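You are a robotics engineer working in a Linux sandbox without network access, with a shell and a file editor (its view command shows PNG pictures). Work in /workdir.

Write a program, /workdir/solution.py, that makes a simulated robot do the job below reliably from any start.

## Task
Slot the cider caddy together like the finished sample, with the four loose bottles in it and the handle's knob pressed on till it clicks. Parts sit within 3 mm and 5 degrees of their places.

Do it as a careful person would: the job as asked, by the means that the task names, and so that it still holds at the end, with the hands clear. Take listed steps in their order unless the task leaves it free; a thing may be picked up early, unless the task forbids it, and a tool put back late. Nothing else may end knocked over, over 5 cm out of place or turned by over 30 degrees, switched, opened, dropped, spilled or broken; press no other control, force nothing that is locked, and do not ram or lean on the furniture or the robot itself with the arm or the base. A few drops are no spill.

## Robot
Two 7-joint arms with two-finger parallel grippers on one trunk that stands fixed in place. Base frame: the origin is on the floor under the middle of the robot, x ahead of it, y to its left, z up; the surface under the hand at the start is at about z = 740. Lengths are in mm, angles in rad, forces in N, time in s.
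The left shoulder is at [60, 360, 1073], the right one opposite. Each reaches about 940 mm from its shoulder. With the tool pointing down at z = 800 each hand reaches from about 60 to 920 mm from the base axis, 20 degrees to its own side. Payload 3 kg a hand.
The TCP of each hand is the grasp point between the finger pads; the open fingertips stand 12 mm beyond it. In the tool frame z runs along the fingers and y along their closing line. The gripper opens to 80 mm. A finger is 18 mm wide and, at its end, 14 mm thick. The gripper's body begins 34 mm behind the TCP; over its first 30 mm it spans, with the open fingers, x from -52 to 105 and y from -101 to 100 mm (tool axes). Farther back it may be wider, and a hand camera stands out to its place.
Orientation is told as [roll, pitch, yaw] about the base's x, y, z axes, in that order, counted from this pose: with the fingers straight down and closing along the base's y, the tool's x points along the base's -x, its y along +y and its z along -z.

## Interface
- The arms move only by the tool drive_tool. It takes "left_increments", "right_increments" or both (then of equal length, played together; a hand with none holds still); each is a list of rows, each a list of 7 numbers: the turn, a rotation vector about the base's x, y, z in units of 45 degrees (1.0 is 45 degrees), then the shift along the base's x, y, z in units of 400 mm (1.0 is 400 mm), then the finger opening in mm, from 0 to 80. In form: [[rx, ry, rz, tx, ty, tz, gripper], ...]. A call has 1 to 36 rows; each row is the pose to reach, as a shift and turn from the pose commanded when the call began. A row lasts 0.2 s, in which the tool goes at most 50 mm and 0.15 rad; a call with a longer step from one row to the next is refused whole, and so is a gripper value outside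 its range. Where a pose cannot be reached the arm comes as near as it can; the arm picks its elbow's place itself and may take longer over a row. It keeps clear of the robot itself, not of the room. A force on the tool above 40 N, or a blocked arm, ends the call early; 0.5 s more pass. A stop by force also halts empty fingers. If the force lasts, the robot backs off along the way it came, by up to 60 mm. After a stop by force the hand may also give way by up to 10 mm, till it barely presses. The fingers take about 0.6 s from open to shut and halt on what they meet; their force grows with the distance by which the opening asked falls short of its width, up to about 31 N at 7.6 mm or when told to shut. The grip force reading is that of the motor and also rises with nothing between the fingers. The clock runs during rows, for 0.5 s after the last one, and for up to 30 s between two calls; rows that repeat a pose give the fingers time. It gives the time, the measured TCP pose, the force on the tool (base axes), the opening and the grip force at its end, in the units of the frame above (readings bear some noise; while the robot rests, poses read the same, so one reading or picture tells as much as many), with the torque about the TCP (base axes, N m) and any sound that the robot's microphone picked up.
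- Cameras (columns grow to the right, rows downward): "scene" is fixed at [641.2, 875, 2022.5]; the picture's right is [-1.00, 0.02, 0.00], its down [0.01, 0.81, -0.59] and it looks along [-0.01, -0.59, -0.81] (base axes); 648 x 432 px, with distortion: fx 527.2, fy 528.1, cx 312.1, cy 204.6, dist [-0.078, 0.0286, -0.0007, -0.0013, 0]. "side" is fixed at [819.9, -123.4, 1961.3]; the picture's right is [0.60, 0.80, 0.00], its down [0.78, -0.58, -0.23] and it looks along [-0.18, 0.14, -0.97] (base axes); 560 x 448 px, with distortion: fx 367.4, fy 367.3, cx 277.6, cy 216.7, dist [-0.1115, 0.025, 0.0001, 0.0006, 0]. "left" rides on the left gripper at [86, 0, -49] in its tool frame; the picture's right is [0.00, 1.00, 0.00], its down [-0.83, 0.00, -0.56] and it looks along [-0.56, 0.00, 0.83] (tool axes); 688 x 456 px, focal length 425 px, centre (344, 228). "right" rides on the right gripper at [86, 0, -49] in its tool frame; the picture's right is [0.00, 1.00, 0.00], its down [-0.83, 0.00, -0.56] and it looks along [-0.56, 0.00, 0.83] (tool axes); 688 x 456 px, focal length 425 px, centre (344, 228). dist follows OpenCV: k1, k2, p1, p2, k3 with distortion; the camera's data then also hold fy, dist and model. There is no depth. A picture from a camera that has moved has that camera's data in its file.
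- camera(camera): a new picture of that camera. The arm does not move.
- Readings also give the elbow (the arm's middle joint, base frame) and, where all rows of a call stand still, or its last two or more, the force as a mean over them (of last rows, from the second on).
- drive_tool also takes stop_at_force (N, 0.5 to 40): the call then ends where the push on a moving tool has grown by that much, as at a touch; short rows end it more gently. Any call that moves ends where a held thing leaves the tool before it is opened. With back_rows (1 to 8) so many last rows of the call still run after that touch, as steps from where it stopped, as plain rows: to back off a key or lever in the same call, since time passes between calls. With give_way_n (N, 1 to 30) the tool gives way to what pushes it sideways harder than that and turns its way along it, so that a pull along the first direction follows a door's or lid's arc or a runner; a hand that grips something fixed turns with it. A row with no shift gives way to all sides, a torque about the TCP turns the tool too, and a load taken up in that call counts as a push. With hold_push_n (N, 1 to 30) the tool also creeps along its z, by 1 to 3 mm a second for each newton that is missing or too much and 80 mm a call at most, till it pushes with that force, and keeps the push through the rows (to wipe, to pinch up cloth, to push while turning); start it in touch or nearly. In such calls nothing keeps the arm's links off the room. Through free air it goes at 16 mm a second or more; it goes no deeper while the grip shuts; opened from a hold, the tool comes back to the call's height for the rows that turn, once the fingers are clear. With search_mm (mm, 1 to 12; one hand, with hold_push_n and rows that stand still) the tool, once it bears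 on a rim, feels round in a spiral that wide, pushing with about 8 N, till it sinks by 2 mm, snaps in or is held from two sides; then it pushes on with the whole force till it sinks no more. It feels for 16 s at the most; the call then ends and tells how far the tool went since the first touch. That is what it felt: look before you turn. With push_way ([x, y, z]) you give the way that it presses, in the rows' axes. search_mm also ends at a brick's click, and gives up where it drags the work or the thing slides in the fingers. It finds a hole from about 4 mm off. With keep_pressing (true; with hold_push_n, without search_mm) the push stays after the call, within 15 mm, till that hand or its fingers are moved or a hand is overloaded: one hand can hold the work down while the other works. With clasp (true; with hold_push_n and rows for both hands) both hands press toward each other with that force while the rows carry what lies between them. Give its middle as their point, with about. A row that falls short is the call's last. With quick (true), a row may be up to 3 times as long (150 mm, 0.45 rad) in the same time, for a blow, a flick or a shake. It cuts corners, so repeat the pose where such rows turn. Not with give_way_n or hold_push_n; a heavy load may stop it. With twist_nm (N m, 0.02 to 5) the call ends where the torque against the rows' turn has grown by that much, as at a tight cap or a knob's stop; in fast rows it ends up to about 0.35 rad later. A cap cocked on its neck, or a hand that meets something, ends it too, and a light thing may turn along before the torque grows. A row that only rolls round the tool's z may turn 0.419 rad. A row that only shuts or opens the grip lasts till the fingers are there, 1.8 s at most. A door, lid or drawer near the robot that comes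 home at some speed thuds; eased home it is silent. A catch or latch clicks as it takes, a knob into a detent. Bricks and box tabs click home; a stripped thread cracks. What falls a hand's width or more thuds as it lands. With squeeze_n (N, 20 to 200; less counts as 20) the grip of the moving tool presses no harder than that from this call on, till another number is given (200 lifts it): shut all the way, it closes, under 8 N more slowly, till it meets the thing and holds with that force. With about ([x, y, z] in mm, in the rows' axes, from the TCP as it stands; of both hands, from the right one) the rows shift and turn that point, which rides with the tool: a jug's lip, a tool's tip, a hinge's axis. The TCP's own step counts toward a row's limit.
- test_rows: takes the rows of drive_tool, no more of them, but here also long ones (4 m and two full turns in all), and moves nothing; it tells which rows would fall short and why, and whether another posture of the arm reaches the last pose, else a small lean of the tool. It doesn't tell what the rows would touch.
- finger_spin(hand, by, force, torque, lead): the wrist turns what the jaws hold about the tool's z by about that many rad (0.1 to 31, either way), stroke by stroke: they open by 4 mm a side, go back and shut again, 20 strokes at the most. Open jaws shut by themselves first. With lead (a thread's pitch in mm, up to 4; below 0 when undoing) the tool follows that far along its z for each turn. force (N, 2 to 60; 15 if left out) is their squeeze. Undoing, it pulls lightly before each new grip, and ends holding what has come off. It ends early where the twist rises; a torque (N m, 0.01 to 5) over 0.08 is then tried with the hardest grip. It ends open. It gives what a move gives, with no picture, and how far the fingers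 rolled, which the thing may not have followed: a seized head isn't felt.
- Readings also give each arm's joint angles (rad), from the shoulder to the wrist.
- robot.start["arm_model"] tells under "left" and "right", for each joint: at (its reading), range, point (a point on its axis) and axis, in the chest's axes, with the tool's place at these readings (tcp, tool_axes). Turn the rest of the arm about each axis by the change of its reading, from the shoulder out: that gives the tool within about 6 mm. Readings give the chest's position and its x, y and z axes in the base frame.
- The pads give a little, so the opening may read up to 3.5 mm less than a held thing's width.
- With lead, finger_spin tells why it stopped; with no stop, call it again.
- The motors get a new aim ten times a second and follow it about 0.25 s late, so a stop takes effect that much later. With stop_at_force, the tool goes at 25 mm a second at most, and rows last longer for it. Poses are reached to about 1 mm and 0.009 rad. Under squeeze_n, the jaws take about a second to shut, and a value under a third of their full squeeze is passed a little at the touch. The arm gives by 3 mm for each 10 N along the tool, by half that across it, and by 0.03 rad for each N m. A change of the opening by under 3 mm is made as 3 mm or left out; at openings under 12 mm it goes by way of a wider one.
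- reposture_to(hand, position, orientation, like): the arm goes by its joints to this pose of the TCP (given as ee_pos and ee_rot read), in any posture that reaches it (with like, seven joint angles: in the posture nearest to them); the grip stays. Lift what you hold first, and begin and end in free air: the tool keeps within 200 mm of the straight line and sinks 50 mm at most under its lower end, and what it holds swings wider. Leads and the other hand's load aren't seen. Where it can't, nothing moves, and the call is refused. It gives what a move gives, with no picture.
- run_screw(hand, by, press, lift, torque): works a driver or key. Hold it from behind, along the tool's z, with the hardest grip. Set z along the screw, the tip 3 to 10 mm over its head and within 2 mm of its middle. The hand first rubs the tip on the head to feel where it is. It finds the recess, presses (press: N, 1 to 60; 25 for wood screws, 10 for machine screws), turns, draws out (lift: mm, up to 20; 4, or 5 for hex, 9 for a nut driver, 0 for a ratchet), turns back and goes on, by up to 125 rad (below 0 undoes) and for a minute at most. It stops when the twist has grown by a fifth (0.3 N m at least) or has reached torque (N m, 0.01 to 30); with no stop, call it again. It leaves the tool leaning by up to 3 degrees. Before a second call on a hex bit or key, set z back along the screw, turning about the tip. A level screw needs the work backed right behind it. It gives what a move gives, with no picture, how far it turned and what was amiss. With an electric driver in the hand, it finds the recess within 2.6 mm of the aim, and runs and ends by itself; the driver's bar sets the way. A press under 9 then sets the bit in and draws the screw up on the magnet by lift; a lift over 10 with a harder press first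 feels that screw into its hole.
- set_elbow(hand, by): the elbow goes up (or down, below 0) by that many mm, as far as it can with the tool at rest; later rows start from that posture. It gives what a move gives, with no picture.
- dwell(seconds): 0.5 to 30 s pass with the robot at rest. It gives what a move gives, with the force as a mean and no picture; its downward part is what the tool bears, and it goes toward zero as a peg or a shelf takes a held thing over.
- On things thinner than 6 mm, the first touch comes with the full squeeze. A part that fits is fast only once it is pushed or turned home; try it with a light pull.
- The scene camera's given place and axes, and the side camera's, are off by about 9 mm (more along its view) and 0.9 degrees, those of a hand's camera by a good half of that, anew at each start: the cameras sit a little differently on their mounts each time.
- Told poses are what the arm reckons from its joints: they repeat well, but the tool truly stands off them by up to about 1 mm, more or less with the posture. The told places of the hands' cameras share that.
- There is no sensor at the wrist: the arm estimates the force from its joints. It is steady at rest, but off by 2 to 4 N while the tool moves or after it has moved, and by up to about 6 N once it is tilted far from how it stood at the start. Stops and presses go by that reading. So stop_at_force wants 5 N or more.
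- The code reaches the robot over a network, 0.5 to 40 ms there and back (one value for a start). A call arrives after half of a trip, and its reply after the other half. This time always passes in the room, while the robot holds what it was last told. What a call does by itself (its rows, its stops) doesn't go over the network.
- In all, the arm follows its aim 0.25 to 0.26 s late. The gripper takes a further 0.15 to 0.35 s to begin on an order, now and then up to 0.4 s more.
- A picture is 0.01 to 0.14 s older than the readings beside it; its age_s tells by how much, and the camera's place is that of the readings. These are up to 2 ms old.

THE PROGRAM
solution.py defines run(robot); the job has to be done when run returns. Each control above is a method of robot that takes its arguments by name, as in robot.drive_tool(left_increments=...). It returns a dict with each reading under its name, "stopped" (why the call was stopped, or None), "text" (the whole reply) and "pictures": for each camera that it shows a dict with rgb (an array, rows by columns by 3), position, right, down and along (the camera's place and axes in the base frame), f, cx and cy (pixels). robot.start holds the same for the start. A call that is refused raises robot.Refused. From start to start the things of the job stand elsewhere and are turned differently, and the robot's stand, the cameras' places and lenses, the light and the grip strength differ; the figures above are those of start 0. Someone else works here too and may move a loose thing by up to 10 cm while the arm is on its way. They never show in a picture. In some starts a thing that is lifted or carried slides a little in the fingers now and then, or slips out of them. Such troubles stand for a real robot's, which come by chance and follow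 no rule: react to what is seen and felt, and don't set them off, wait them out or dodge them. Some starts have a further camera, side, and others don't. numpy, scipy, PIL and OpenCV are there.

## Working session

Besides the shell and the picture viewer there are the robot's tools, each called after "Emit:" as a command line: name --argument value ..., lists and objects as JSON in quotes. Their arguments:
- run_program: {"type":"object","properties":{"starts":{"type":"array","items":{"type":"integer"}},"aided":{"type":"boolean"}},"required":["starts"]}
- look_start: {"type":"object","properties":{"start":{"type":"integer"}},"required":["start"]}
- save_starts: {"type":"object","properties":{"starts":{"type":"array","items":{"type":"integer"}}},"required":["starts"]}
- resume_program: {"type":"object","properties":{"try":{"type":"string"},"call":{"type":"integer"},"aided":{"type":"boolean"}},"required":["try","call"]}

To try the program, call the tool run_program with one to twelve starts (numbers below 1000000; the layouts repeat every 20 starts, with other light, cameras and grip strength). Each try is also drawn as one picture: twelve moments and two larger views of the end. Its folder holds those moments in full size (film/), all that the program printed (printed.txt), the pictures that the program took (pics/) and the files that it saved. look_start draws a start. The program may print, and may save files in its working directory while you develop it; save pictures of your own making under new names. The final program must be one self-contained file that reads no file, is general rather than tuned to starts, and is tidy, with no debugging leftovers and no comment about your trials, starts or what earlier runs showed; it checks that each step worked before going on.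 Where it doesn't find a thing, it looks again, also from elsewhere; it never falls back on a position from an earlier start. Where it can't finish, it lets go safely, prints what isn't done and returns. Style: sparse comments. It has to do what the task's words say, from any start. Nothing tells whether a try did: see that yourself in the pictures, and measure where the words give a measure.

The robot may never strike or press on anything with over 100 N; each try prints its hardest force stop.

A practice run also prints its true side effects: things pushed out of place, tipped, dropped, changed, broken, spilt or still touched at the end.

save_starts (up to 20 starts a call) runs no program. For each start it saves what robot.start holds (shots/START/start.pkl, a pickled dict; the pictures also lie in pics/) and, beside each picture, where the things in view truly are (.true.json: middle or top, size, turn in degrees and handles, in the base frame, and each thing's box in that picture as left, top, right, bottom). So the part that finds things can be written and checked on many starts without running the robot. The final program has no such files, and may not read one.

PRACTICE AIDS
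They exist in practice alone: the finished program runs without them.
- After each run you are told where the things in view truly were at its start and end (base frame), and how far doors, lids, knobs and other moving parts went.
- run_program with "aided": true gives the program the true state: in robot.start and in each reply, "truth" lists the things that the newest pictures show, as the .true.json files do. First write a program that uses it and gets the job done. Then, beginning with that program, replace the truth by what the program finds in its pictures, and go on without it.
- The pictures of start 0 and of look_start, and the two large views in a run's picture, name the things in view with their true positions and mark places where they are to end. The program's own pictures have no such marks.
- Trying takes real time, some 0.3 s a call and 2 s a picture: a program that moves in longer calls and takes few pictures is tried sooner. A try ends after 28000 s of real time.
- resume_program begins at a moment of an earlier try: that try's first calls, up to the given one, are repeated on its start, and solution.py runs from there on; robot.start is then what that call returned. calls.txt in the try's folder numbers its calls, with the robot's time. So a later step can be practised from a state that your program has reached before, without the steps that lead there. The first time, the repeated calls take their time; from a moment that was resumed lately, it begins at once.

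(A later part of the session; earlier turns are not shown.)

```bash
cd /workdir && for s in 0 2 4 7; do echo "== $s"; grep -v -E "^(watch|spot|grip|press|--- step|backed|centre)" runs/021_start$s/notes.txt | awk '/^fill/{printf "\n%s ",$0;next}/^pushed/{printf "p%s/%.1f ",substr($2,1,1),$NF;next}/^placed/{sub(/placed [a-z ]*/,"");printf "%s ",$0;next}/^caught/{printf "C ";next}{print}' | cut -c1-230 ; done; head -12 runs/021_start17/notes.txt | cut -c1-200
```

```text
== 0
site cost -1.4678588502593999 []
rehearsal [614. -16. 740.] 90.0 [0.   0.71 4.36 3.75 0.55 0.66 4.34 3.75 2.22 2.31 0.52 0.42 0.47 0.39
 3.84 2.53]
shift knob [ 552. -404.  740.] [0. 0. 1.] right 5.383064937492408
shift bottle [ 552. -548.  740.] [0. 0. 1.] right 1.4253907883828234

fill lower divider left 4.4 [-43.04   0.    52.86] [ 0.26  0.   -0.97] pF/0.1 [0.38 0.11] [-0.32  0.06 -0.07 -0.05 -0.09 -0.05] 
fill upper divider right 3.8 [42.  0. 53.] [ 0.  0. -1.] pF/0.1 [0.41 0.45] [ 0.24  0.49 -0.04  0.32  0.03  0.3 ] 
fill end left 0.6 [  0.   0. 198.] [ 0.  0. -1.] pF/0.7 [0.67 0.1 ] [-0.31 -0.56 -0.32 -0.01  0.05  0.09] 
fill end right 0.7 [  0.   0. 198.] [ 0.  0. -1.] pT/15.8 C pF/0.3 [0.5  0.21] [ 0.62  0.23 -0.14  0.17 -0.08 -0.09] shift peg [492. 280. 740.] [0. 0. 1.] right 5.672928759653899

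fill peg left 5.6 [-0.   -8.46 48.15] [ 0.    0.62 -0.79] pF/0.4 [0.37 0.34] [ 0.03  0.28  0.3   0.14 -0.22  0.22] shift bottle [ 492. -464.  740.] [0. 0. 1.] right 1.491299746749054

fill peg right 5.1 [ 0.    9.43 47.06] [-0.   -0.86 -0.52] pT/0.6 [0.67 0.39] [ 0.3   0.4   0.13 -0.27  0.19 -0.19] 
fill rail left 2.2 [-18.44   0.    47.96] [-0.14  0.   -0.99] pF/-0.0 [0.65 0.7 ] [-0.66 -0.18 -0.11  0.13  0.15 -0.66] 
fill rail right 2.4 [-36.96   0.    45.86] [-0.26  0.   -0.97] pF/-0.0 [0.51 0.66] [ 0.49 -0.09 -0.33 -0.39 -0.26 -0.46] 
fill bottle left 1.0 [  0.   0. 126.] [ 0.  0. -1.] pF/-0.0 [0.94 0.01] [-0.74 -0.49 -0.27  0.01 -0.01 -0.  ] 
fill bottle left 1.4 [  0.   0. 126.] [ 0.  0. -1.] pF/0.1 [0.44 0.05] [ 0.16  0.29 -0.22 -0.03  0.03 -0.  ] 
fill bottle right 1.1 [  0.   0. 126.] [ 0.  0. -1.] pF/-0.1 [1.22 0.04] [-0.86 -0.91 -0.16 -0.04  0.01 -0.  ] 
fill bottle right 1.4 [  1.04   0.   125.86] [-0.26  0.   -0.97] pF/0.5 [1.86 0.06] [ 1.78 -0.28 -0.02 -0.03  0.05  0.  ] inspect lower divider 0.9/0.3 upper divider 1.1/0.4 end 0.8/0.1 end 0.7/0.1 peg 0.7/0.3 peg 0.8/0.9 rail 0.4

fill handle left 3.9 [-4.   0.   3.2] [ 1.  0. -0.] pF/-2.2 [0.37 0.38] [-0.43 -0.46  0.32 -0.34  0.17  0.01] 
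fill knob right 5.4 [ 0.  0. 17.] [ 0.  0. -1.]   REPLY 769 ['heard snap']
[2.75 0.65] [-0.01 -0.78  2.66 -0.64  0.12 -0.08] inspect lower divider 0.9/0.3 upper divider 1.1/0.4 end 1.3/0.6 end 0.5/0.0 peg 0.8/0.4 peg 0.9/0.3 rail 0.4/0.5 rail 0.3/0.5 bottle 1.4/0.1 bottle 0.9/0.0 bottle 1.1/0.1 bottle 1.
== 2
site cost -1.5869345256091854 []
rehearsal [646.  32. 740.] 82.0 [0.   0.92 3.43 3.8  1.1  0.65 3.56 4.74 2.16 2.9  0.48 0.4  0.52 0.42
 4.95 2.76]
shift peg [564. 436. 740.] [0. 0. 1.] left 1.3213172346892355

fill lower divider left 3.5 [-21.   0.  53.] [ 0.  0. -1.] pF/0.2 [0.38 0.17] [-0.17 -0.31  0.01  0.09  0.07 -0.13] 
fill upper divider right 3.8 [42.  0. 53.] [ 0.  0. -1.] pF/0.3 [0.63 0.36] [-0.62 -0.05  0.    0.13 -0.   -0.33] 
fill end left 1.1 [ -1.04   0.   197.86] [ 0.26  0.   -0.97] pF/0.2 [0.39 0.09] [ 0.23 -0.17 -0.14 -0.04  0.07  0.04] 
fill end right 0.6 [  0.   0. 198.] [ 0.  0. -1.] pF/0.3 [0.23 0.1 ] [-0.03 -0.21 -0.09 -0.05 -0.08  0.03] shift bottle [852. 436. 740.] [0. 0. 1.] left 1.4160046133063622
  raise the right camera cannot get a view of the bottle ['shift', '<genexpr>', 'carry', 'set_down', 'send_watcher', 'approach']
no watcher
shift bottle [492. 412. 740.] [0. 0. 1.] left 1.2400091657080845

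fill peg left 5.2 [-0.   -8.46 48.15] [ 0.    0.62 -0.79]   raise the right camera cannot get a view of the peg ['work_on', 'serve', 'fill', 'watch_seat', 'send_watcher', 'approach']
no watcher
pT/1.8 [0.68 0.26] [-0.29 -0.03  0.59 -0.04 -0.1   0.24] 
fill peg right 8.0 [ 0.    9.43 47.06] [-0.   -0.86 -0.52] pF/1.0 [0.35 0.15] [-0.09 -0.31 -0.02  0.06  0.01  0.13] 
fill rail right 2.1 [-36.96   0.    45.86] [-0.26  0.   -0.97] pF/0.8 [1.28 0.48] [ 1.36  0.45 -0.12  0.03 -0.35  0.32] 
fill rail left 2.9 [-19.   0.  48.] [ 0.  0. -1.] pF/-0.2 [0.47 0.11] [ 0.45  0.19 -0.11  0.02 -0.07  0.07] 
fill bottle left 1.3 [  1.69   0.   125.63] [-0.42  0.   -0.91] pF/0.3 [0.64 0.06] [ 0.34 -0.47  0.    0.06 -0.    0.  ] 
fill bottle left 1.9 [  1.04   0.   125.86] [-0.26  0.   -0.97] pF/0.4 [0.71 0.04] [-0.57 -0.34 -0.01  0.03 -0.03  0.  ] 
fill bottle right 1.0 [  0.   0. 126.] [ 0.  0. -1.] pF/0.2 [0.72 0.02] [ 0.55 -0.4  -0.22  0.02 -0.01  0.  ] 
fill bottle right 1.1 [  0.   0. 126.] [ 0.  0. -1.] pT/0.6 [1.77 0.01] [ 1.75  0.1  -0.27  0.    0.   -0.  ] inspect lower divider 0.5/0.3 upper divider 1.9/0.6 end 1.3/0.1 end 0.6/0.1 peg 1.2/0.3 peg 0.6/0.5 rail 1.1/0.3 rail 0.

fill handle left 5.6 [-4.   0.   3.2] [ 1.  0. -0.] pF/-0.2 [1.56 0.13] [ 0.28  1.45  0.53 -0.01 -0.13  0.  ] 
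fill knob right 6.1 [ 0.  0. 17.] [ 0.  0. -1.]   REPLY 712 ['heard snap']
[1.25 0.36] [ 0.11  1.    0.73 -0.1  -0.35 -0.  ] inspect lower divider 0.5/0.3 upper divider 1.9/0.6 end 1.4/0.3 end 1.1/1.1 peg 1.2/0.6 peg 1.2/0.2 rail 0.9/0.2 rail 1.0/0.2 bottle 0.9/0.1 bottle 0.8/0.1 bottle 0.9/0.1 bottle 2.
== 4
site cost -0.14313569499027512 []
rehearsal [566.  56. 740.] 66.0 [0.   0.66 4.41 3.77 0.48 0.64 3.92 3.67 2.   2.38 0.48 0.42 0.5  0.38
 4.99 3.82]
shift peg [ 504. -368.  740.] [0. 0. 1.] right 1.9820796890518628

fill lower divider left 4.4 [22.04  0.   52.86] [-0.26  0.   -0.97] pF/0.1 [0.45 0.1 ] [-0.14 -0.39  0.14 -0.02 -0.09  0.04] 
fill upper divider right 3.8 [42.  0. 53.] [ 0.  0. -1.] pF/0.1 [0.88 0.26] [-0.76 -0.41 -0.1   0.17  0.08  0.18] 
fill end left 0.5 [  0.   0. 198.] [ 0.  0. -1.] pF/-0.4 [0.76 0.1 ] [ 0.59 -0.14  0.06 -0.02  0.09  0.03] 
fill end right 0.6 [  0.   0. 198.] [ 0.  0. -1.] pF/0.2 [0.45 0.03] [ 0.26  0.31 -0.14  0.01  0.03  0.  ] shift peg [492. 556. 740.] [0. 0. 1.] left 10.838201572890108

fill peg left 6.3 [-0.   -8.46 48.15] [ 0.    0.62 -0.79] pF/0.9 [0.75 0.85] [-0.61  0.13  0.42  0.76  0.07  0.37] 
fill peg left 6.1 [ 0.    9.56 46.82] [-0.   -0.89 -0.45]   REPLY 349 ['left hand out of reach, approached as far as the arm can row 31 (row 31: the arm would meet the other arm; short by 4.0 mm and 0.017 rad)']
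  raise the left arm was stopped: out of reach ['fill', 'pick', 'take_hold', 'travel', '_mv', 'move']
TROUBLE the left arm was stopped: out of reach
  REPLY 350 ['left hand out of reach, approached as far as the arm can row 1 (row 1: the arm would meet the other arm; short by 5.0 mm and 0.0 rad)']
  REPLY 351 ['left hand out of reach, approached as far as the arm can row 1 (row 1: the arm would meet the other arm; short by 4.0 mm and 0.0 rad)']

fill peg left 7.4 [ 0.    9.43 47.06] [-0.   -0.86 -0.52] pF/0.1 [0.51 0.35] [-0.48 -0.36  0.04 -0.15  0.14  0.28] 
fill rail right 2.0 [-36.96   0.    45.86] [-0.26  0.   -0.97]   REPLY 413 ['right hand out of reach, approached as far as the arm can row 1']
pF/0.1 [1.31 0.58] [ 1.04  0.37 -0.43 -0.52  0.1   0.21] 
fill rail left 2.5 [-36.96   0.    45.86] [-0.26  0.   -0.97] pF/-0.0 [1.06 0.24] [ 0.21  1.    0.04 -0.12 -0.09 -0.18] 
fill bottle left 1.1 [  0.   0. 126.] [ 0.  0. -1.] pF/0.2 [0.15 0.05] [ 0.06 -0.02 -0.1   0.04  0.02 -0.  ] 
fill bottle left 1.1 [  0.   0. 126.] [ 0.  0. -1.] pF/0.2 [1.48 0.01] [ 0.63  1.35 -0.04  0.01  0.    0.  ] 
fill bottle right 0.9 [  0.   0. 126.] [ 0.  0. -1.] pF/0.2 [0.8  0.01] [ 0.16 -0.8  -0.07 -0.01  0.    0.  ] 
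fill bottle right 1.5 [  1.04   0.   125.86] [-0.26  0.   -0.97] pF/0.5 [1.07 0.02] [ 0.34 -1.02 -0.15 -0.02 -0.01  0.  ] inspect lower divider 0.5/0.3 upper divider 1.0/0.2 end 0.7/0.0 end 0.7/0.1 peg 1.2/0.6 peg 1.1/0.5 rail 0.8

fill handle left 5.1 [-4.   0.   3.2] [ 1.  0. -0.] pF/-0.5 [1.16 0.08] [-0.08  1.27  0.04  0.07  0.03 -0.02] 
fill knob right 5.6 [ 0.  0. 17.] [ 0.  0. -1.]   REPLY 741 ['heard snap']
[1.4  0.37] [ 0.1   1.27  0.63  0.07 -0.36 -0.03] inspect lower divider 0.5/0.3 upper divider 1.0/0.2 end 1.0/0.2 end 0.8/0.1 peg 1.4/0.4 peg 1.1/0.6 rail 1.3/0.3 rail 1.3/0.1 bottle 1.0/0.1 bottle 1.2/0.1 bottle 0.7/0.1 bottle 0.
== 7
site cost 0.8535514287852068 []
rehearsal [566. -56. 740.] 90.0 [0.   0.72 4.4  3.74 0.59 0.54 4.77 3.5  2.17 2.21 0.57 0.47 0.41 0.32
 5.34 2.47]
shift peg [ 492. -476.  740.] [0. 0. 1.] right 2.44730925810665
  raise the left camera cannot get a view of the peg ['shift', '<genexpr>', 'carry', 'set_down', 'send_watcher', 'approach']
no watcher
shift knob [ 564. -560.  740.] [0. 0. 1.] right 8.166935237296997
  raise the left camera cannot get a view of the knob ['shift', '<genexpr>', 'carry', 'set_down', 'send_watcher', 'approach']
no watcher

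fill lower divider left 4.4 [22.04  0.   52.86] [-0.26  0.   -0.97] pF/0.4 [0.69 0.32] [ 0.4  -0.31  0.3   0.03  0.24  0.21] 
fill upper divider right 3.8 [42.  0. 53.] [ 0.  0. -1.] pF/0.1 [1.08 0.33] [ 0.12 -0.9   0.07  0.32  0.09  0.  ] 
fill end left 0.6 [  0.   0. 198.] [ 0.  0. -1.] pF/0.4 [0.51 0.14] [ 0.09 -0.24 -0.09  0.12  0.08 -0.01] 
fill end right 0.5 [  0.   0. 198.] [ 0.  0. -1.] pF/0.5 [0.49 0.2 ] [ 0.27  0.56 -0.05  0.04 -0.11  0.16] shift bottle [504. 460. 740.] [0. 0. 1.] left 1.2273931601406782
shift peg [636. 496. 740.] [0. 0. 1.] left 10.275711404096974
  REPLY 356 ['left hand out of reach, approached as far as the arm can row 1']
  raise no clear way for the left arm ['<genexpr>', 'regrasp', 'carry', 'pick', 'take_hold', 'travel']
TROUBLE no clear way for the left arm
shift peg [636. 496. 740.] [0. 0. 1.] left 11.505002018181997
  raise no clear way for the left arm ['<genexpr>', 'regrasp', 'carry', 'pick', 'take_hold', 'travel']
TROUBLE no clear way for the left arm
shift peg [636. 496. 740.] [0. 0. 1.] left 12.75352702459555

fill peg left 6.2 [-0.   -8.46 48.15] [ 0.    0.62 -0.79] pF/1.2 [0.74 0.93] [-0.59  0.47  0.37  0.91 -0.12  0.12] 
fill peg right 5.8 [ 0.    9.56 46.82] [-0.   -0.89 -0.45] pT/24.2 C pT/23.5 C pT/23.5 C pT/23.4 C pT/25.1 C pT/23.3 C pT/22.8 C pT/22.7 C   raise the peg does not go in ['advance', '<genexpr>', 'work_on', 'serve', 'fill', 'insert
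TROUBLE the peg does not go in

fill peg right 6.1 [ 0.    9.43 47.06] [-0.   -0.86 -0.52] pT/24.4 C pT/24.4 C pT/24.3 C pT/23.7 C pT/23.8 C pT/23.8 C pT/24.5 C pT/23.7 C   raise the peg does not go in ['advance', '<genexpr>', 'work_on', 'serve', 'fill', 'insert
TROUBLE the peg does not go in

fill peg right 8.2 [-0.   -8.46 48.15] [ 0.    0.62 -0.79]   raise the left camera cannot get a view of the peg ['work_on', 'serve', 'fill', 'watch_seat', 'send_watcher', 'approach']
no watcher
  raise the peg has shifted in the fingers ['<genexpr>', 'work_on', 'serve', 'fill', 'insert', 'mind_hold']
TROUBLE the peg has shifted in the fingers
shift peg [ 480. -476.  740.] [0. 0. 1.] right 5.690693760545678
  raise the left camera cannot get a view of the peg ['<genexpr>', 'regrasp', 'carry', 'set_down', 'send_watcher', 'approach']
no watcher

fill peg right 4.3 [ 0.    9.56 46.82] [-0.   -0.89 -0.45] pT/0.6 [1.12 0.36] [ 0.73  0.64  0.01 -0.33  0.13 -0.03] 
fill rail right 1.7 [-18.44   0.    47.96] [-0.14  0.   -0.99] pT/0.2 [0.63 0.12] [-0.41 -0.41  0.07  0.04 -0.08 -0.08] 
fill rail left 2.2 [-36.96   0.    45.86] [-0.26  0.   -0.97] pF/0.4 [0.55 0.5 ] [-0.67 -0.1   0.16  0.17  0.4   0.24] 
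fill bottle left 0.9 [  0.   0. 126.] [ 0.  0. -1.] pT/-0.0 [0.9  0.01] [-0.78 -0.42 -0.16 -0.01 -0.01 -0.  ] 
fill bottle left 1.3 [  1.04   0.   125.86] [-0.26  0.   -0.97] pF/-0.1 [0.18 0.05] [-0.08  0.02 -0.12 -0.04 -0.03  0.  ] 
fill bottle right 1.0 [  0.   0. 126.] [ 0.  0. -1.] pF/0.4 [1.65 0.04] [ 0.26 -1.66 -0.14 -0.03  0.02  0.  ] 
fill bottle right 1.7 [  1.04   0.   125.86] [-0.26  0.   -0.97] pF/0.2 [0.33 0.02] [-0.08 -0.29 -0.04  0.01 -0.01 -0.  ] inspect lower divider 2.5/0.1 upper divider 2.2/0.8 end 0.3/0.1 end 0.2/0.1 peg 0.9/1.1 peg 0.9/0.6 rail 0.7

fill handle left 5.5 [-4.   0.   3.2] [ 1.  0. -0.] pF/-0.6 [0.98 0.06] [-0.19  0.26  0.91 -0.05  0.03  0.03] 
fill knob right 5.1 [ 0.  0. 17.] [ 0.  0. -1.]   REPLY 1177 ['heard snap']
[0.67 0.41] [-0.01  0.58 -0.17 -0.33 -0.24  0.02] inspect lower divider 2.5/0.1 upper divider 2.2/0.8 end 0.5/0.2 end 0.9/0.1 peg 0.9/0.7 peg 1.0/0.2 rail 0.6/0.5 rail 0.7/0.4 bottle 1.1/0.1 bottle 0.4/0.1 bottle 1.9/0.0 bottle 0.
--- step 1 call 90 pic 24 cpu 28
site cost 6.00376793327381 ['rack']
rehearsal [574.  32. 740.] 106.0 [0.   0.63 4.6  4.13 0.63 0.48 4.08 3.61 2.07 2.31 0.41 0.28 0.57 0.52
 4.52 2.43]
slide rack [-12.59  33.73  -0.2 ] 0.7598266431125458
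spot end [  1. 116.] [-0.84  0.75 -0.11  0.   -0.    0.01]
spot end [  0.95 104.  ] [-0.03  1.06 -0.22  0.01 -0.    0.01]
grip end 11.8 [ 0.04 -0.69 -0.29  0.01  0.   -0.  ]
spot rack [  0.74 186.  ] [ 0.54 -3.68 -0.35  0.    0.    0.02]
spot lower divider [  0.97 103.  ] [ 1.8  -5.13 -0.06 -0.    0.    0.02]
spot rail [  0.97 180.  ] [ 0.51 -6.13  0.02 -0.02  0.    0.02]
spot end [  0.95 247.  ] [-0.41 -4.24 -0.04 -0.    0.    0.  ]
```

```bash
cd /workdir && cat te.py tr.py tc.py e1.py t8.py mkres.py er.py; for s in 0 2 4 7 17; do python3 te.py 21 $s; done
```

```text
# te.py run start [calls...] : true errors of the parts in the floor's frame (latest truth of each thing up to that call)
import pickle,sys,numpy as np
def errors(log,upto):
    seen={}
    for n,kw,o in log[:upto+1]:
        if o and o.get('truth'):
            for t in o['truth']:
                key=t['name']
                L=seen.setdefault(key,[])
                L[:]=[x for x in L if np.linalg.norm(np.subtract(x['centre'],t['centre']))>25 or (key=='caddy divider' and abs(x['tilt']-t['tilt'])>90)]+[t]
    f=seen['caddy floor'][-1];a=np.radians(f['yaw']);
    if np.sin(a)<0: a+=np.pi
    R=np.array([[np.cos(a),np.sin(a),0],[-np.sin(a),np.cos(a),0],[0,0,1]]);c=np.r_[f['centre'][:2],740]
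    nom={'caddy end':[(s*72.3,0,101.2) for s in(1,-1)],'caddy rail':[(0,s*69.2,75) for s in(1,-1)],'caddy divider':[(0,0,58)],'locking peg':[(s*88.9,0,29) for s in(1,-1)],
     'pear cider bottle':[(s*34.8,t*34.8,94) for s in(1,-1) for t in(1,-1)],'caddy handle':[(0.8,0,180)],'handle knob':[(-88.9,0,180)]}
    out=[]
    for name,ps in nom.items():
        for p in ps:
            best=[(R@(np.array(t['centre'])-c)-p,t) for t in seen.get(name,[])]
            for d,t in [b for b in best if np.linalg.norm(b[0])<14][-2 if name=='caddy divider' else -1:]:
                out.append('%s(%s) t%d'%(name.split()[-1][:4],' '.join('%.1f'%v for v in d),min(t['tilt']%90,-t['tilt']%90)))
    return out
if __name__=='__main__':
    log=pickle.load(open('/workdir/runs/%03d_start%s/log.pkl'%(int(sys.argv[1]),sys.argv[2]),'rb'))
    for k in map(int,sys.argv[3:] or [len(log)]): print(k,*errors(log,k))
# tr.py run start from to name... : truth of things at camera calls
import pickle,sys,numpy as np
log=pickle.load(open('/workdir/runs/%03d_start%s/log.pkl'%(int(sys.argv[1]),sys.argv[2]),'rb'))
last={};pic=0
for k,(n,kw,o) in enumerate(log):
    if n=='camera': pic+=1
    if not int(sys.argv[3])<=k<=int(sys.argv[4]) or not o or not o.get('truth'): continue
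    row=[]
    for t in o['truth']:
        if any(w in t['name'] for w in sys.argv[5:]):
            s='%s %s y%s t%s'%(t['name'].split()[-1],' '.join('%g'%c for c in t['centre']),t['yaw'],t.get('tilt'))
            if s not in last: row.append(s);last[s]=1
    if row: print(k,'pic',pic,kw.get('camera'),'; '.join(row))
# tc.py run start from to [name]: calls
from dev import *
log=pickle.load(open('/workdir/runs/%03d_start%s/log.pkl'%(int(sys.argv[1]),sys.argv[2]),'rb'))
for k in range(int(sys.argv[3]),int(sys.argv[4])+1):
    n,kw,o=log[k]
    if n=='camera': continue
    if n=='test_rows': print(k,n,(o or {}).get('text','')[:150]);continue
    for h in('left','right'):
        if h+'_increments' in kw or kw.get('hand')==h:
            T=readings(o,h);print(k,n[:5],h[0],len(kw.get(h+'_increments',[])),'t%.1f'%o['time_s'],T[:3,3].round(1),T[:3,2],'w',o[h+'_width'],'g',o[h+'_gripper_force'],'F',o[h+'_force'],(o['stopped'] or '')[:50],[(t['centre'],t['tilt']) for t in o.get('truth',[]) if len(sys.argv)>5 and sys.argv[5] in t['name']])
from t8 import *
j=stuck(int(sys.argv[1]),sys.argv[2])
print([(t.name,t.p[:2].round()) for t in j.small()])
for seat in j.open_seats()[:1]:
    print(seat.T[:3,3])
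    for kw in (dict(leeway=20),dict(ignored=j.small(),leeway=20),dict(ignored=j.small(),in_hand=True,leeway=6)):
        p=j.plan_seat(seat,**kw);print(list(kw),p.cost,p.arm and (p.arm.side,p.thing.p,p.grasp.T[:3,2]))
        if p.arm:
            parts=j.sweep(p,'in_hand' in kw);print([(t.name,t.p,[(part.name,round(between(part,t,12))) for part in parts if between(part,t,12)<12]) for t in j.small() if any(between(part,t,12)<12 for part in parts)])
            poses=j.going(p.goal@p.put@p.grasp.T,p.way)+([] if 'in_hand' in kw else j.coming(p.thing.T@p.taken@p.grasp.T));q,aw=p.arm.chain.solve(poses);print(aw)
            for t in j.things:
                r=[round(p.arm.room(T,[t],p.grasp.release,NOTHING,qq,14)) for T,qq in zip(poses,q)]
                if min(r)<10: print('   ',t.name,t.p,r)
cv2.imwrite('v/a.png',top(j,S=.6))
from mock import *
def stuck(s,k=''):
    th,_,ol=pickle.load(open(f'/tmp/stuck{s}{k}.pkl','rb'))
    j,r=mjob(s);del j.things[:];j.things+=[Thing(SH[n],T) for n,T in th];j.sample=j.things[1:16]
    j.floor=j.loose(FLOOR)[0];j.site=j.floor.T;j.laid=True
    for q in j.seats:
        for t in j.loose(q.shape):
            if norm(t.middle-apply(j.floor.T@q.T,q.shape.middle))<6: q.thing=t;break
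    return j
if __name__=='__main__':
  j=stuck(8);t=j.loose(PEG)[0];others=[x for x in j.things if x is not t];a=j.right;print(heading(t.T))
  for g in GRASPS[PEG]:
    for tw in twins(PEG):
        T=t.T@tw@g.T
        if T[0,2]>.2: q,aw=a.chain.solve(j.coming(T));print(g.width,T[:3,2],T[:3,0],aw,q[0],a.room(T,others,g.opening,NOTHING))
  for s in range(20):
    j,r=mjob(s);print(s,[(t.name[:3],t.p[:2].round().tolist(),int(min(norm((t.p-a.chain.shoulder)[:2]) for a in j.arms))) for t in j.things[16:] if min(norm((t.p-a.chain.shoulder)[:2]) for a in j.arms)>760])
import sys,pickle,glob,os,numpy as np
run,st,tag,exp=int(sys.argv[1]),int(sys.argv[2]),sys.argv[3],sys.argv[4]
d=f'/workdir/runs/{run:03d}_start{st}/'
w=pickle.load(open(d+tag+'.pkl','rb'))
if os.path.exists(d+tag+'.meta'): meta=pickle.load(open(d+tag+'.meta','rb'))
else:
    log=pickle.load(open(d+'log.pkl','rb'));meta=dict(calls=len(log)-1,start={k:log[0][2][k] for k in('arm_model','chest position','chest axes')})
def plain(x):
    if isinstance(x,dict): return {k:plain(v) for k,v in x.items()}
    if isinstance(x,(list,tuple)): return [plain(v) for v in x]
    return x.tolist() if hasattr(x,'tolist') else x
src=''.join(open(f).read() for f in sorted(glob.glob('/workdir/src/*.py')))
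open('/workdir/solution.py','w').write(src+'\nSTATE='+repr(plain((w,meta)))+'\n'+open(exp).read()+open('/workdir/hooks.py').read())
print('call',meta['calls'])
def run(robot):
    job = restore(robot,STATE)
    try:
        job.build()
    except (Trouble, Stuck) as reason:
        print(f"Cannot go on: {reason}.")
    job.withdraw()
    job.report()
814 end(-1.3 -1.0 -0.2) t1 end(0.3 -0.0 -0.2) t0 rail(-0.0 -1.2 0.0) t0 rail(0.0 0.2 0.0) t0 divi(-1.0 -0.0 0.0) t0 divi(0.0 0.0 0.0) t0 peg(0.1 -1.0 1.0) t0 peg(-0.1 -0.0 1.0) t0 bott(-0.8 -0.8 0.0) t0 bott(-0.8 -0.2 0.0) t0 bott(-1.2 -0.8 0.0) t0 bott(1.8 -0.2 0.0) t0 hand(-1.8 -1.0 -1.0) t0 knob(-2.1 -0.0 -1.0) t0
758 end(1.4 0.3 -0.2) t0 end(0.5 1.0 -0.2) t1 rail(0.3 0.5 0.0) t0 rail(0.6 0.6 0.0) t0 divi(0.0 0.0 0.0) t0 divi(0.1 -1.0 0.0) t0 peg(1.0 -0.5 1.0) t0 peg(-0.9 -0.5 1.0) t0 bott(-0.1 -1.6 0.0) t0 bott(-1.5 -0.9 0.0) t0 bott(0.8 -1.2 0.0) t0 bott(1.3 -0.2 0.0) t0 hand(1.2 0.3 -1.0) t0 knob(0.9 0.8 -1.0) t0
786 end(-0.6 1.3 -0.2) t0 end(-0.2 0.6 -0.2) t0 rail(0.5 1.1 0.0) t0 rail(0.6 1.6 0.0) t0 divi(0.0 0.0 0.0) t0 divi(0.4 -0.9 0.0) t0 peg(1.1 -0.4 1.0) t0 peg(0.7 -1.0 1.0) t0 bott(-0.2 -1.9 0.0) t0 bott(-0.1 1.0 0.0) t0 bott(0.1 -1.0 0.0) t0 bott(0.1 -0.4 0.0) t0 hand(-0.3 1.3 -1.0) t0 knob(-0.1 0.9 -1.0) t0
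1224 end(0.7 0.0 -0.2) t0 end(0.3 1.0 -0.2) t0 rail(1.0 -0.2 0.0) t0 rail(1.0 0.2 0.0) t0 divi(2.0 0.0 0.0) t0 divi(2.0 0.0 0.0) t0 peg(1.1 -1.0 1.0) t0 peg(-0.1 1.0 1.0) t0 bott(-0.8 0.2 0.0) t0 bott(-0.8 0.8 0.0) t0 bott(0.8 -1.8 0.0) t0 bott(-0.2 -0.2 0.0) t0 hand(1.2 0.0 -1.0) t0 knob(0.9 -0.0 -1.0) t0
895 end(0.5 -0.1 -0.2) t0 end(-0.2 1.0 -0.2) t0 rail(-0.1 -0.5 0.0) t0 rail(0.1 0.5 0.0) t0 divi(0.7 -1.2 0.0) t0 divi(1.6 -1.5 0.0) t0 peg(0.7 0.3 1.0) t0 peg(-0.7 -0.3 1.0) t0 bott(-1.8 0.5 0.0) t0 bott(-1.3 -0.8 0.0) t0 bott(-0.2 -0.8 0.0) t0 bott(-1.1 0.4 0.0) t0
```

```bash
cd /workdir && grep -n -E "step|fill peg" runs/021_start7/notes.txt | sed -n 8,24p; grep -A44 "fill peg right 5.8" runs/021_start7/notes.txt | cut -c1-200; cat dev.py | head -70
```

```text
64:--- step 8 call 273 pic 76 cpu 64
75:--- step 9 call 311 pic 86 cpu 66
82:--- step 10 call 335 pic 92 cpu 73
87:--- step 11 call 376 pic 92 cpu 86
91:--- step 12 call 396 pic 92 cpu 94
98:--- step 13 call 424 pic 98 cpu 104
99:fill peg left 6.2 [-0.   -8.46 48.15] [ 0.    0.62 -0.79]
110:--- step 14 call 462 pic 110 cpu 110
111:fill peg right 5.8 [ 0.    9.56 46.82] [-0.   -0.89 -0.45]
164:--- step 15 call 616 pic 172 cpu 123
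165:fill peg right 6.1 [ 0.    9.43 47.06] [-0.   -0.86 -0.52]
215:--- step 16 call 757 pic 230 cpu 136
216:fill peg right 8.2 [-0.   -8.46 48.15] [ 0.    0.62 -0.79]
227:--- step 17 call 788 pic 238 cpu 140
236:--- step 18 call 811 pic 244 cpu 145
237:fill peg right 4.3 [ 0.    9.56 46.82] [-0.   -0.89 -0.45]
249:--- step 19 call 854 pic 258 cpu 150
fill peg right 5.8 [ 0.    9.56 46.82] [-0.   -0.89 -0.45]
spot peg [ 1. 92.] [-0.5  -0.58 -0.27 -0.    0.    0.  ]
spot peg [ 1. 92.] [ 0.1   0.34 -0.08  0.    0.    0.  ]
grip peg 25.3 [ 0.35 -0.1   0.1  -0.   -0.    0.  ]
watch 0.79 floor 0.73/195 [-0.2 -0.1  0.1 -0.   0.  -0.1] peg 0.83/53 [ 0.3  0.1  0.   0.2 -0.2  0.4]
watch 0.79 floor 0.75/184 [ 0.  -0.  -0.1 -0.   0.   0.1] peg 0.89/36 [ 0.  -0.7 -0.3 -1.3  0.   0.1]
watch 0.79 floor 0.75/183 [-0.   0.4 -0.1  0.  -0.  -0. ] peg 0.92/37 [-0.1 -1.8  0.9 -1.9  0.  -0.3]
watch 0.77 floor 0.72/185 [-0.1 -0.  -0.1  0.   0.   0. ] peg 0.95/37 [ 0.  -0.6  0.1 -0.7  0.  -0.1]
watch 0.77 floor 0.76/181 [ 0.1  0.5 -0.1  0.  -0.  -0. ] peg 0.88/32 [ 0.1 -0.4 -1.  -0.3  0.  -0. ]
pushed True [-1.5 -2.3  5.9] [ 1.5 -0.8  1.3] 24.23991746938507
caught 1
watch 0.79 floor 0.81/181 [-0.  -0.1 -0.1  0.  -0.   0. ] peg 0.85/34 [-0.1 -1.9  0.4 -2.2  0.  -0.1]
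watch 0.79 floor 0.76/184 [-0.   0.4 -0.1  0.  -0.   0. ] peg 0.91/33 [ 0.1 -0.3 -0.5 -0.2  0.   0. ]
watch 0.77 floor 0.77/184 [ 0.  -0.6 -0.1  0.  -0.   0. ] peg 0.97/31 [ 0.  -0.1 -0.4 -0.1  0.  -0. ]
pushed True [-2.6  0.1  6.4] [ 1.4 -0.5  1.3] 23.52955744374754
caught 1
watch 0.78 floor 0.76/186 [-0.2  0.4 -0.1  0.   0.  -0. ] peg 0.94/32 [-0.  -0.2  0.3 -0.3  0.  -0. ]
watch 0.78 floor 0.76/185 [ 0.3 -0.5 -0.1 -0.  -0.   0. ] peg 0.97/31 [-0.  -0.3 -0.1 -0.3  0.  -0.1]
pushed True [-1.  -2.6  5.3] [1.3 0.3 1. ] 23.542954010224694
caught 1
watch 0.78 floor 0.73/184 [-0.2 -0.5 -0.2 -0.   0.  -0. ] peg 0.91/35 [-0.  -0.1  0.7 -0.1 -0.  -0. ]
watch 0.77 floor 0.75/183 [ 0.2  0.2 -0.1 -0.   0.  -0. ] peg 0.79/34 [ 0.  -0.6 -0.6 -0.7  0.   0.1]
watch 0.77 floor 0.82/181 [-0.2  0.1 -0.1 -0.  -0.   0. ] peg 0.97/31 [-0.  -0.4 -0.3 -0.5  0.  -0. ]
pushed True [-0.4 -0.9  6.1] [1.  0.  0.4] 23.424236514491565
caught 1
watch 0.76 floor 0.77/182 [ 0.1  0.6 -0.1  0.  -0.  -0. ] peg 0.94/32 [-0.  -0.1 -0.  -0.1 -0.   0. ]
watch 0.77 floor 0.77/186 [ 0.   0.1 -0.2  0.  -0.  -0. ] peg 0.91/32 [ 0.   0.3  0.   0.3 -0.   0. ]
watch 0.76 floor 0.78/184 [ 0.  -0.1 -0.1  0.  -0.   0. ] peg 0.97/31 [-0.  -0.2  0.1 -0.2  0.  -0. ]
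pushed True [-1.4  0.7  2.8] [-0.2  0.   0.6] 25.078373362128914
caught 1
watch 0.78 floor 0.78/186 [-0.1  0.  -0.1  0.  -0.   0. ] peg 0.86/35 [-0.1 -0.7  0.5 -0.8  0.  -0. ]
watch 0.77 floor 0.76/185 [-0.2 -0.7 -0.2 -0.  -0.   0. ] peg 0.93/30 [ 0.1  0.7 -1.1  0.8  0.   0. ]
watch 0.78 floor 0.80/181 [ 0.2 -0.3 -0.2 -0.  -0.   0. ] peg 0.94/31 [ 0.   0.3  0.3  0.3  0.  -0. ]
watch 0.77 floor 0.80/181 [-0.2  0.4 -0.1 -0.   0.   0. ] peg 0.97/31 [-0.  -0.3  0.2 -0.3  0.  -0. ]
pushed True [-0.6 -0.3  4.5] [0.6 0.2 0.8] 23.294411736813352
caught 1
watch 0.78 floor 0.81/181 [ 0.1 -0.3 -0.1 -0.  -0.   0. ] peg 0.94/32 [ 0.   0.1 -0.1  0.1 -0.   0.1]
watch 0.77 floor 0.79/182 [ 0.1  0.2 -0.1 -0.   0.  -0. ] peg 0.88/33 [ 0.   0.1 -0.   0.1  0.  -0. ]
watch 0.77 floor 0.78/183 [-0.2  0.7 -0.1  0.   0.  -0. ] peg 0.91/32 [-0.   0.1 -0.   0.1  0.  -0. ]
pushed True [-0.3 -0.6  4.7] [1.4 1.  0. ] 22.84067738672531
caught 1
watch 0.77 floor 0.79/184 [ 0.3  0.1 -0.1 -0.  -0.   0. ] peg 0.88/34 [-0.1 -0.8  0.4 -0.9  0.  -0.1]
watch 0.74 floor 0.72/196 [-0.1 -1.  -0.2 -0.  -0.   0. ] peg 0.85/40 [ 0.1 -1.5  0.1 -1.7 -0.1  0.1]
watch 0.75 floor 0.75/191 [-0.1  0.  -0.1 -0.   0.   0. ] peg 0.85/72 [-0.1  0.6 -1.1  0.4  0.2 -0.4]
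watch 0.58 floor 0.79/186 [ 0.1  0.7 -0.1 -0.   0.  -0. ] peg 0.18/72 [ 0.  -0.5  0.9 -0.2 -0.   0. ]
import sys,os,glob,json,pickle,time
_src=''.join(open(f).read() for f in sorted(glob.glob('/workdir/src/*.py')))
open('/tmp/built.py','w').write(_src)
exec(compile(_src,'/tmp/built.py','exec'))
np.set_printoptions(precision=2,suppress=True,linewidth=200)
CAM0=pose((86,0,-48.2),turn([-0.468,-0.468,1.5193]))
def toolof(p): return pose(p['position'],np.array([p['right'],p['down'],p['along']]).T)@inv(CAM0)
def truth_things(tr):
    out=[]
    for x in tr:
        n=x['name'];c=x['centre'];T=at(c[0],c[1],x['foot_top_z'][0],x['yaw'])
        if n=='caddy floor': out.append(Thing(FLOOR,T))
        elif n=='caddy end': out.append(Thing(END,T))
        elif n=='caddy rail':
            out.append(Thing(RAIL,T))
            out.append(Thing(RACK,at(c[0],c[1],740,x['yaw']+(0 if c[1]>[y for y in tr if y['name']=='caddy floor'][0]['centre'][1] else 180))))
        elif n=='caddy divider': out.append(Thing(UPPER if x['tilt']>90 else LOWER,T))
        elif n=='locking peg': out.append(Thing(PEG,T))
        elif n=='pear cider bottle': out.append(Thing(BOTTLE,T))
        elif n=='handle knob': out.append(Thing(KNOB,T))
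        elif n=='key holder': out.append(Thing(HOLDER,T))
        elif n=='caddy handle':
            out.append(Thing(HANDLE,at(*c,x['yaw'])@spin(X,90)@at(z=-93.5)))
            out.append(Thing(REST,at(c[0],c[1],740,x['yaw']-90)))
    return out
def truth(s): return truth_things(json.load(open(f'/workdir/shots/{s}/pics/000_scene.true.json'))['things'])
def overlay(view,things,S=2,reach=3,crop=None):
    im=cv2.resize(view.rgb[...,::-1].astype(np.uint8),None,fx=S,fy=S,interpolation=cv2.INTER_CUBIC)
    for t in things:
        e=Edges(view,t,[o for o in things if o is not t],reach)
        if not e.count: continue
        r=e.residuals()
        for q,a,w in zip(view.project(apply(t.T,e.points)),r,e.weights):
            cv2.circle(im,tuple(int(v) for v in (q+.5)*S*4-2),4,(0,255,0) if abs(a)<1.2 and w>.1 else (0,0,255),-1,cv2.LINE_AA,2)
    return im
def tile(ims,out,cols):
    h=max(i.shape[0] for i in ims); w=max(i.shape[1] for i in ims)
    M=np.zeros((-(-len(ims)//cols)*h,cols*w,3),np.uint8)
    for k,i in enumerate(ims): M[k//cols*h:k//cols*h+i.shape[0],k%cols*w:k%cols*w+i.shape[1]]=i
    cv2.imwrite(out,M)
def faces(shape,things,views,reach=3,fold=(0,1),thr=0.12,minw=6):
    keys={};rows=[]
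    lathe=isinstance(shape.solids[0],Lathe)
    def key(p,n):
        p=p.copy();n=n.copy()
        if lathe:
            r=np.hypot(*p[:2]);n=np.array([(n[:2]@p[:2])/r,0,n[2]]);p=np.array([r,0,p[2]])
        for a in fold:
            if p[a]<0: p[a]*=-1;n[a]*=-1
        n=np.round(n,2)+0.
        k=(tuple(n.tolist()),round(float(n@p)*2)/2 if np.abs(n).max()>.99 else ('z',int(p[2]//(10 if lathe else 25))*(10 if lathe else 25)))
        return keys.setdefault(k,len(keys))
    for v in views:
        for t in things:
            if t.shape is not shape: continue
            e=Edges(v,t,[o for o in things if o is not t],reach)
            if not e.count: continue
            r=e.residuals();J=e.slopes()[0][:,:3]
            for i,k in enumerate(e.index):
                n1,n2=shape.n1[k],shape.n2[k]
                if e.weights[i]<.2: continue
                if n1@n2>.95: c=[J[i]@n1/2,J[i]@n2/2]
                else: c=J[i]@np.linalg.pinv(np.array([n1,n2]))
                rows.append((key(shape.points[k],n1),key(shape.points[k],n2),c[0],c[1],r[i],e.weights[i]))
    A=np.zeros((len(rows),len(keys)));r=np.array([x[4] for x in rows]);w0=np.array([x[5] for x in rows])
    for i,x in enumerate(rows): A[i,x[0]]+=x[2];A[i,x[1]]+=x[3]
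    d=np.zeros(len(keys))
    for s in (3,2,1,.7,.5,.5):
        w=w0/(1+((r+A@d)/s)**2);H=A.T@(w[:,None]*A)+np.eye(len(keys))*.5;d=-np.linalg.solve(H,A.T@(w*r))
    sd=np.sqrt(np.diag(np.linalg.inv(H)))
```

```bash
cd /workdir && python3 tr.py 21 7 470 620 peg floor | cut -c1-200 | head -40; python3 tc.py 21 7 474 515 | cut -c1-170; ls runs/021_start7/pics | grep -v json | sed -n 113,126p | tr '\n' ' '; sed -n 70,120p dev.py | grep "^def"
```

```text
470 pic 112 right floor 565 -56 754 y90.0 t0; peg 493 -476 766 y-34.0 t0; peg 566 33 770 y180.0 t0
475 pic 112 None peg 493 -477 806 y-34.0 t0
476 pic 112 None peg 493 -477 805 y-34.0 t0
477 pic 112 None peg 565 -158 811 y0.0 t0
478 pic 112 None peg 565 -159 811 y0.0 t0
479 pic 112 None peg 564 -159 812 y0.0 t0
480 pic 112 None peg 565 -158 812 y0.0 t0
483 pic 114 None peg 565 -159 811 y-1.0 t0
484 pic 114 None peg 565 -158 811 y-1.0 t1
485 pic 114 None peg 564 -158 810 y-1.0 t0
486 pic 114 None peg 565 -145 801 y-1.0 t0
489 pic 116 None peg 565 -144 800 y-1.0 t1
490 pic 116 None peg 565 -145 801 y-1.0 t1
491 pic 116 None peg 565 -145 800 y-1.0 t1
494 pic 118 None peg 564 -146 799 y0.0 t3
496 pic 118 None peg 564 -145 799 y-1.0 t3
500 pic 120 None peg 564 -145 799 y0.0 t4
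501 pic 120 None peg 564 -146 799 y0.0 t4
502 pic 120 None peg 565 -147 793 y0.0 t4
505 pic 122 None peg 564 -147 800 y0.0 t4
508 pic 124 None peg 564 -147 799 y0.0 t6
509 pic 124 None peg 564 -147 800 y0.0 t6
513 pic 126 None peg 564 -147 801 y0.0 t6
514 pic 126 None peg 564 -148 793 y0.0 t6
520 pic 130 None peg 564 -147 801 y0.0 t7
521 pic 130 None peg 564 -146 800 y0.0 t7
522 pic 130 None peg 564 -146 801 y0.0 t7
523 pic 130 None peg 564 -147 793 y0.0 t7
526 pic 132 None peg 564 -146 799 y0.0 t7
529 pic 134 None peg 566 -148 800 y0.0 t7
530 pic 134 None peg 564 -149 800 y0.0 t7
531 pic 134 None peg 565 -149 800 y0.0 t7
534 pic 136 None peg 565 -149 800 y0.0 t8
535 pic 136 None peg 564 -148 801 y0.0 t8
536 pic 136 None peg 565 -148 800 y0.0 t8
537 pic 136 None peg 565 -148 793 y0.0 t8
543 pic 140 None peg 563 -148 801 y0.0 t9
546 pic 142 None peg 563 -148 800 y0.0 t8
547 pic 142 None peg 563 -147 800 y0.0 t8
548 pic 142 None peg 562 -148 801 y0.0 t9
474 drive r 2 t712.9 [ 487.9 -483.9  786.8] [ 0.5   0.74 -0.46] w 25.3 g 32.0 F [-1.8, -2.4, 6.0]  []
475 drive r 8 t715.0 [ 487.5 -484.3  826.5] [ 0.5   0.74 -0.46] w 25.3 g 32.0 F [-0.4, -1.5, 3.0]  []
476 test_rows every row is in reach
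477 drive r 27 t721.6 [ 564.9 -167.8  832.4] [ 0.    0.89 -0.45] w 25.3 g 32.1 F [-2.6, -2.6, 4.1]  []
478 test_rows every row is in reach
479 drive l 20 t726.9 [ 621.   -42.1 1061.1] [ 0.05  0.04 -1.  ] w 79.4 g 0.1 F [0.5, -0.6, 0.8]  []
480 drive l 5 t728.4 [ 658.9 -117.2 1051.6] [ 0.06  0.03 -1.  ] w 79.4 g 0.0 F [1.4, -0.7, 0.1]  []
483 drive r 2 t729.6 [ 565.1 -168.   832.5] [ 0.01  0.89 -0.46] w 25.3 g 32.0 F [-0.3, -0.7, 4.5]  []
484 drive r 1 t730.4 [ 564.9 -168.   832.5] [ 0.01  0.89 -0.45] w 25.3 g 31.9 F [1.0, -0.2, 5.0]  []
485 drive r 1 t731.1 [ 563.8 -167.7  831.3] [ 0.01  0.89 -0.46] w 25.3 g 32.2 F [0.8, 0.4, 6.3]  []
486 drive r 5 t732.6 [ 564.7 -153.9  821.9] [ 0.01  0.89 -0.46] w 25.3 g 32.2 F [-1.8, -0.7, 5.6]  []
489 drive r 3 t734.0 [ 565.4 -153.4  821.2] [ 0.01  0.88 -0.47] w 25.3 g 32.0 F [-1.3, -1.2, 4.4]  []
490 drive r 1 t734.7 [ 564.9 -153.8  822.4] [ 0.01  0.88 -0.48] w 25.3 g 31.2 F [0.3, -2.8, 3.7]  []
491 drive r 1 t735.4 [ 564.9 -153.9  821.1] [ 0.01  0.88 -0.47] w 25.3 g 31.9 F [-1.2, -2.2, 3.5]  []
494 drive r 4 t737.0 [ 564.5 -154.2  820.8] [ 0.01  0.86 -0.5 ] w 25.3 g 31.8 F [1.3, -1.0, 4.6]  []
495 drive r 1 t737.8 [ 564.6 -154.4  820.8] [ 0.    0.87 -0.5 ] w 25.3 g 32.1 F [0.4, -1.8, 5.4]  []
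496 drive r 1 t738.5 [ 564.5 -153.5  820.7] [ 0.01  0.86 -0.5 ] w 25.3 g 31.5 F [-0.1, -2.5, 3.9]  []
499 drive r 3 t739.9 [ 564.5 -154.7  821. ] [ 0.    0.86 -0.51] w 25.3 g 31.9 F [-0.4, -2.7, 3.9]  []
500 drive r 1 t740.6 [ 564.6 -153.4  821. ] [ 0.    0.86 -0.51] w 25.3 g 32.3 F [-1.4, -1.2, 3.1]  []
501 drive r 1 t741.3 [ 564.5 -154.3  821. ] [ 0.    0.86 -0.52] w 25.3 g 32.1 F [-1.0, -1.5, 3.8]  []
502 drive r 13 t742.9 [ 564.6 -154.3  815.2] [ 0.01  0.86 -0.52] w 25.3 g 32.0 F [-1.5, -2.3, 5.9] stopped in row 5 (right hand): the force on the to []
505 drive r 2 t744.1 [ 564.5 -154.4  821.4] [ 0.    0.86 -0.52] w 25.3 g 32.1 F [0.3, -3.1, 3.2]  []
508 drive r 4 t745.7 [ 564.8 -154.   821.4] [ 0.    0.84 -0.54] w 25.3 g 32.2 F [-1.3, -0.1, 4.6]  []
509 drive r 1 t746.4 [ 564.1 -154.2  821.8] [ 0.    0.83 -0.55] w 25.3 g 32.1 F [-0.5, -1.7, 3.3]  []
512 drive r 1 t747.5 [ 564.1 -154.3  821.7] [ 0.    0.83 -0.55] w 25.3 g 32.3 F [-0.4, -1.7, 3.6]  []
513 drive r 1 t748.2 [ 563.7 -154.4  822.5] [ 0.    0.83 -0.55] w 25.3 g 31.9 F [-0.4, -1.9, 3.1]  []
514 drive r 13 t749.8 [ 563.9 -154.5  815.3] [ 0.    0.83 -0.55] w 25.3 g 31.8 F [-2.6, 0.1, 6.4] stopped in row 5 (right hand): the force on the to []
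153_right.png 154_left.png 162_right.png 163_left.png 166_right.png 168_right.png 181_right.png 182_left.png 187_right.png 188_left.png 195_left.png 197_left.png 207_left.png 208_right.png def readings(o,h): return pose(o[h+'_ee_pos'],Rotation.from_euler('xyz',o[h+'_ee_rot']).as_matrix()@DOWN)
def load(run):
def loads(run,start):
def survey(s):
def paint(c):
def solved(s):
def around(im,view,p,r,S):
def mkview(p,mount):
```

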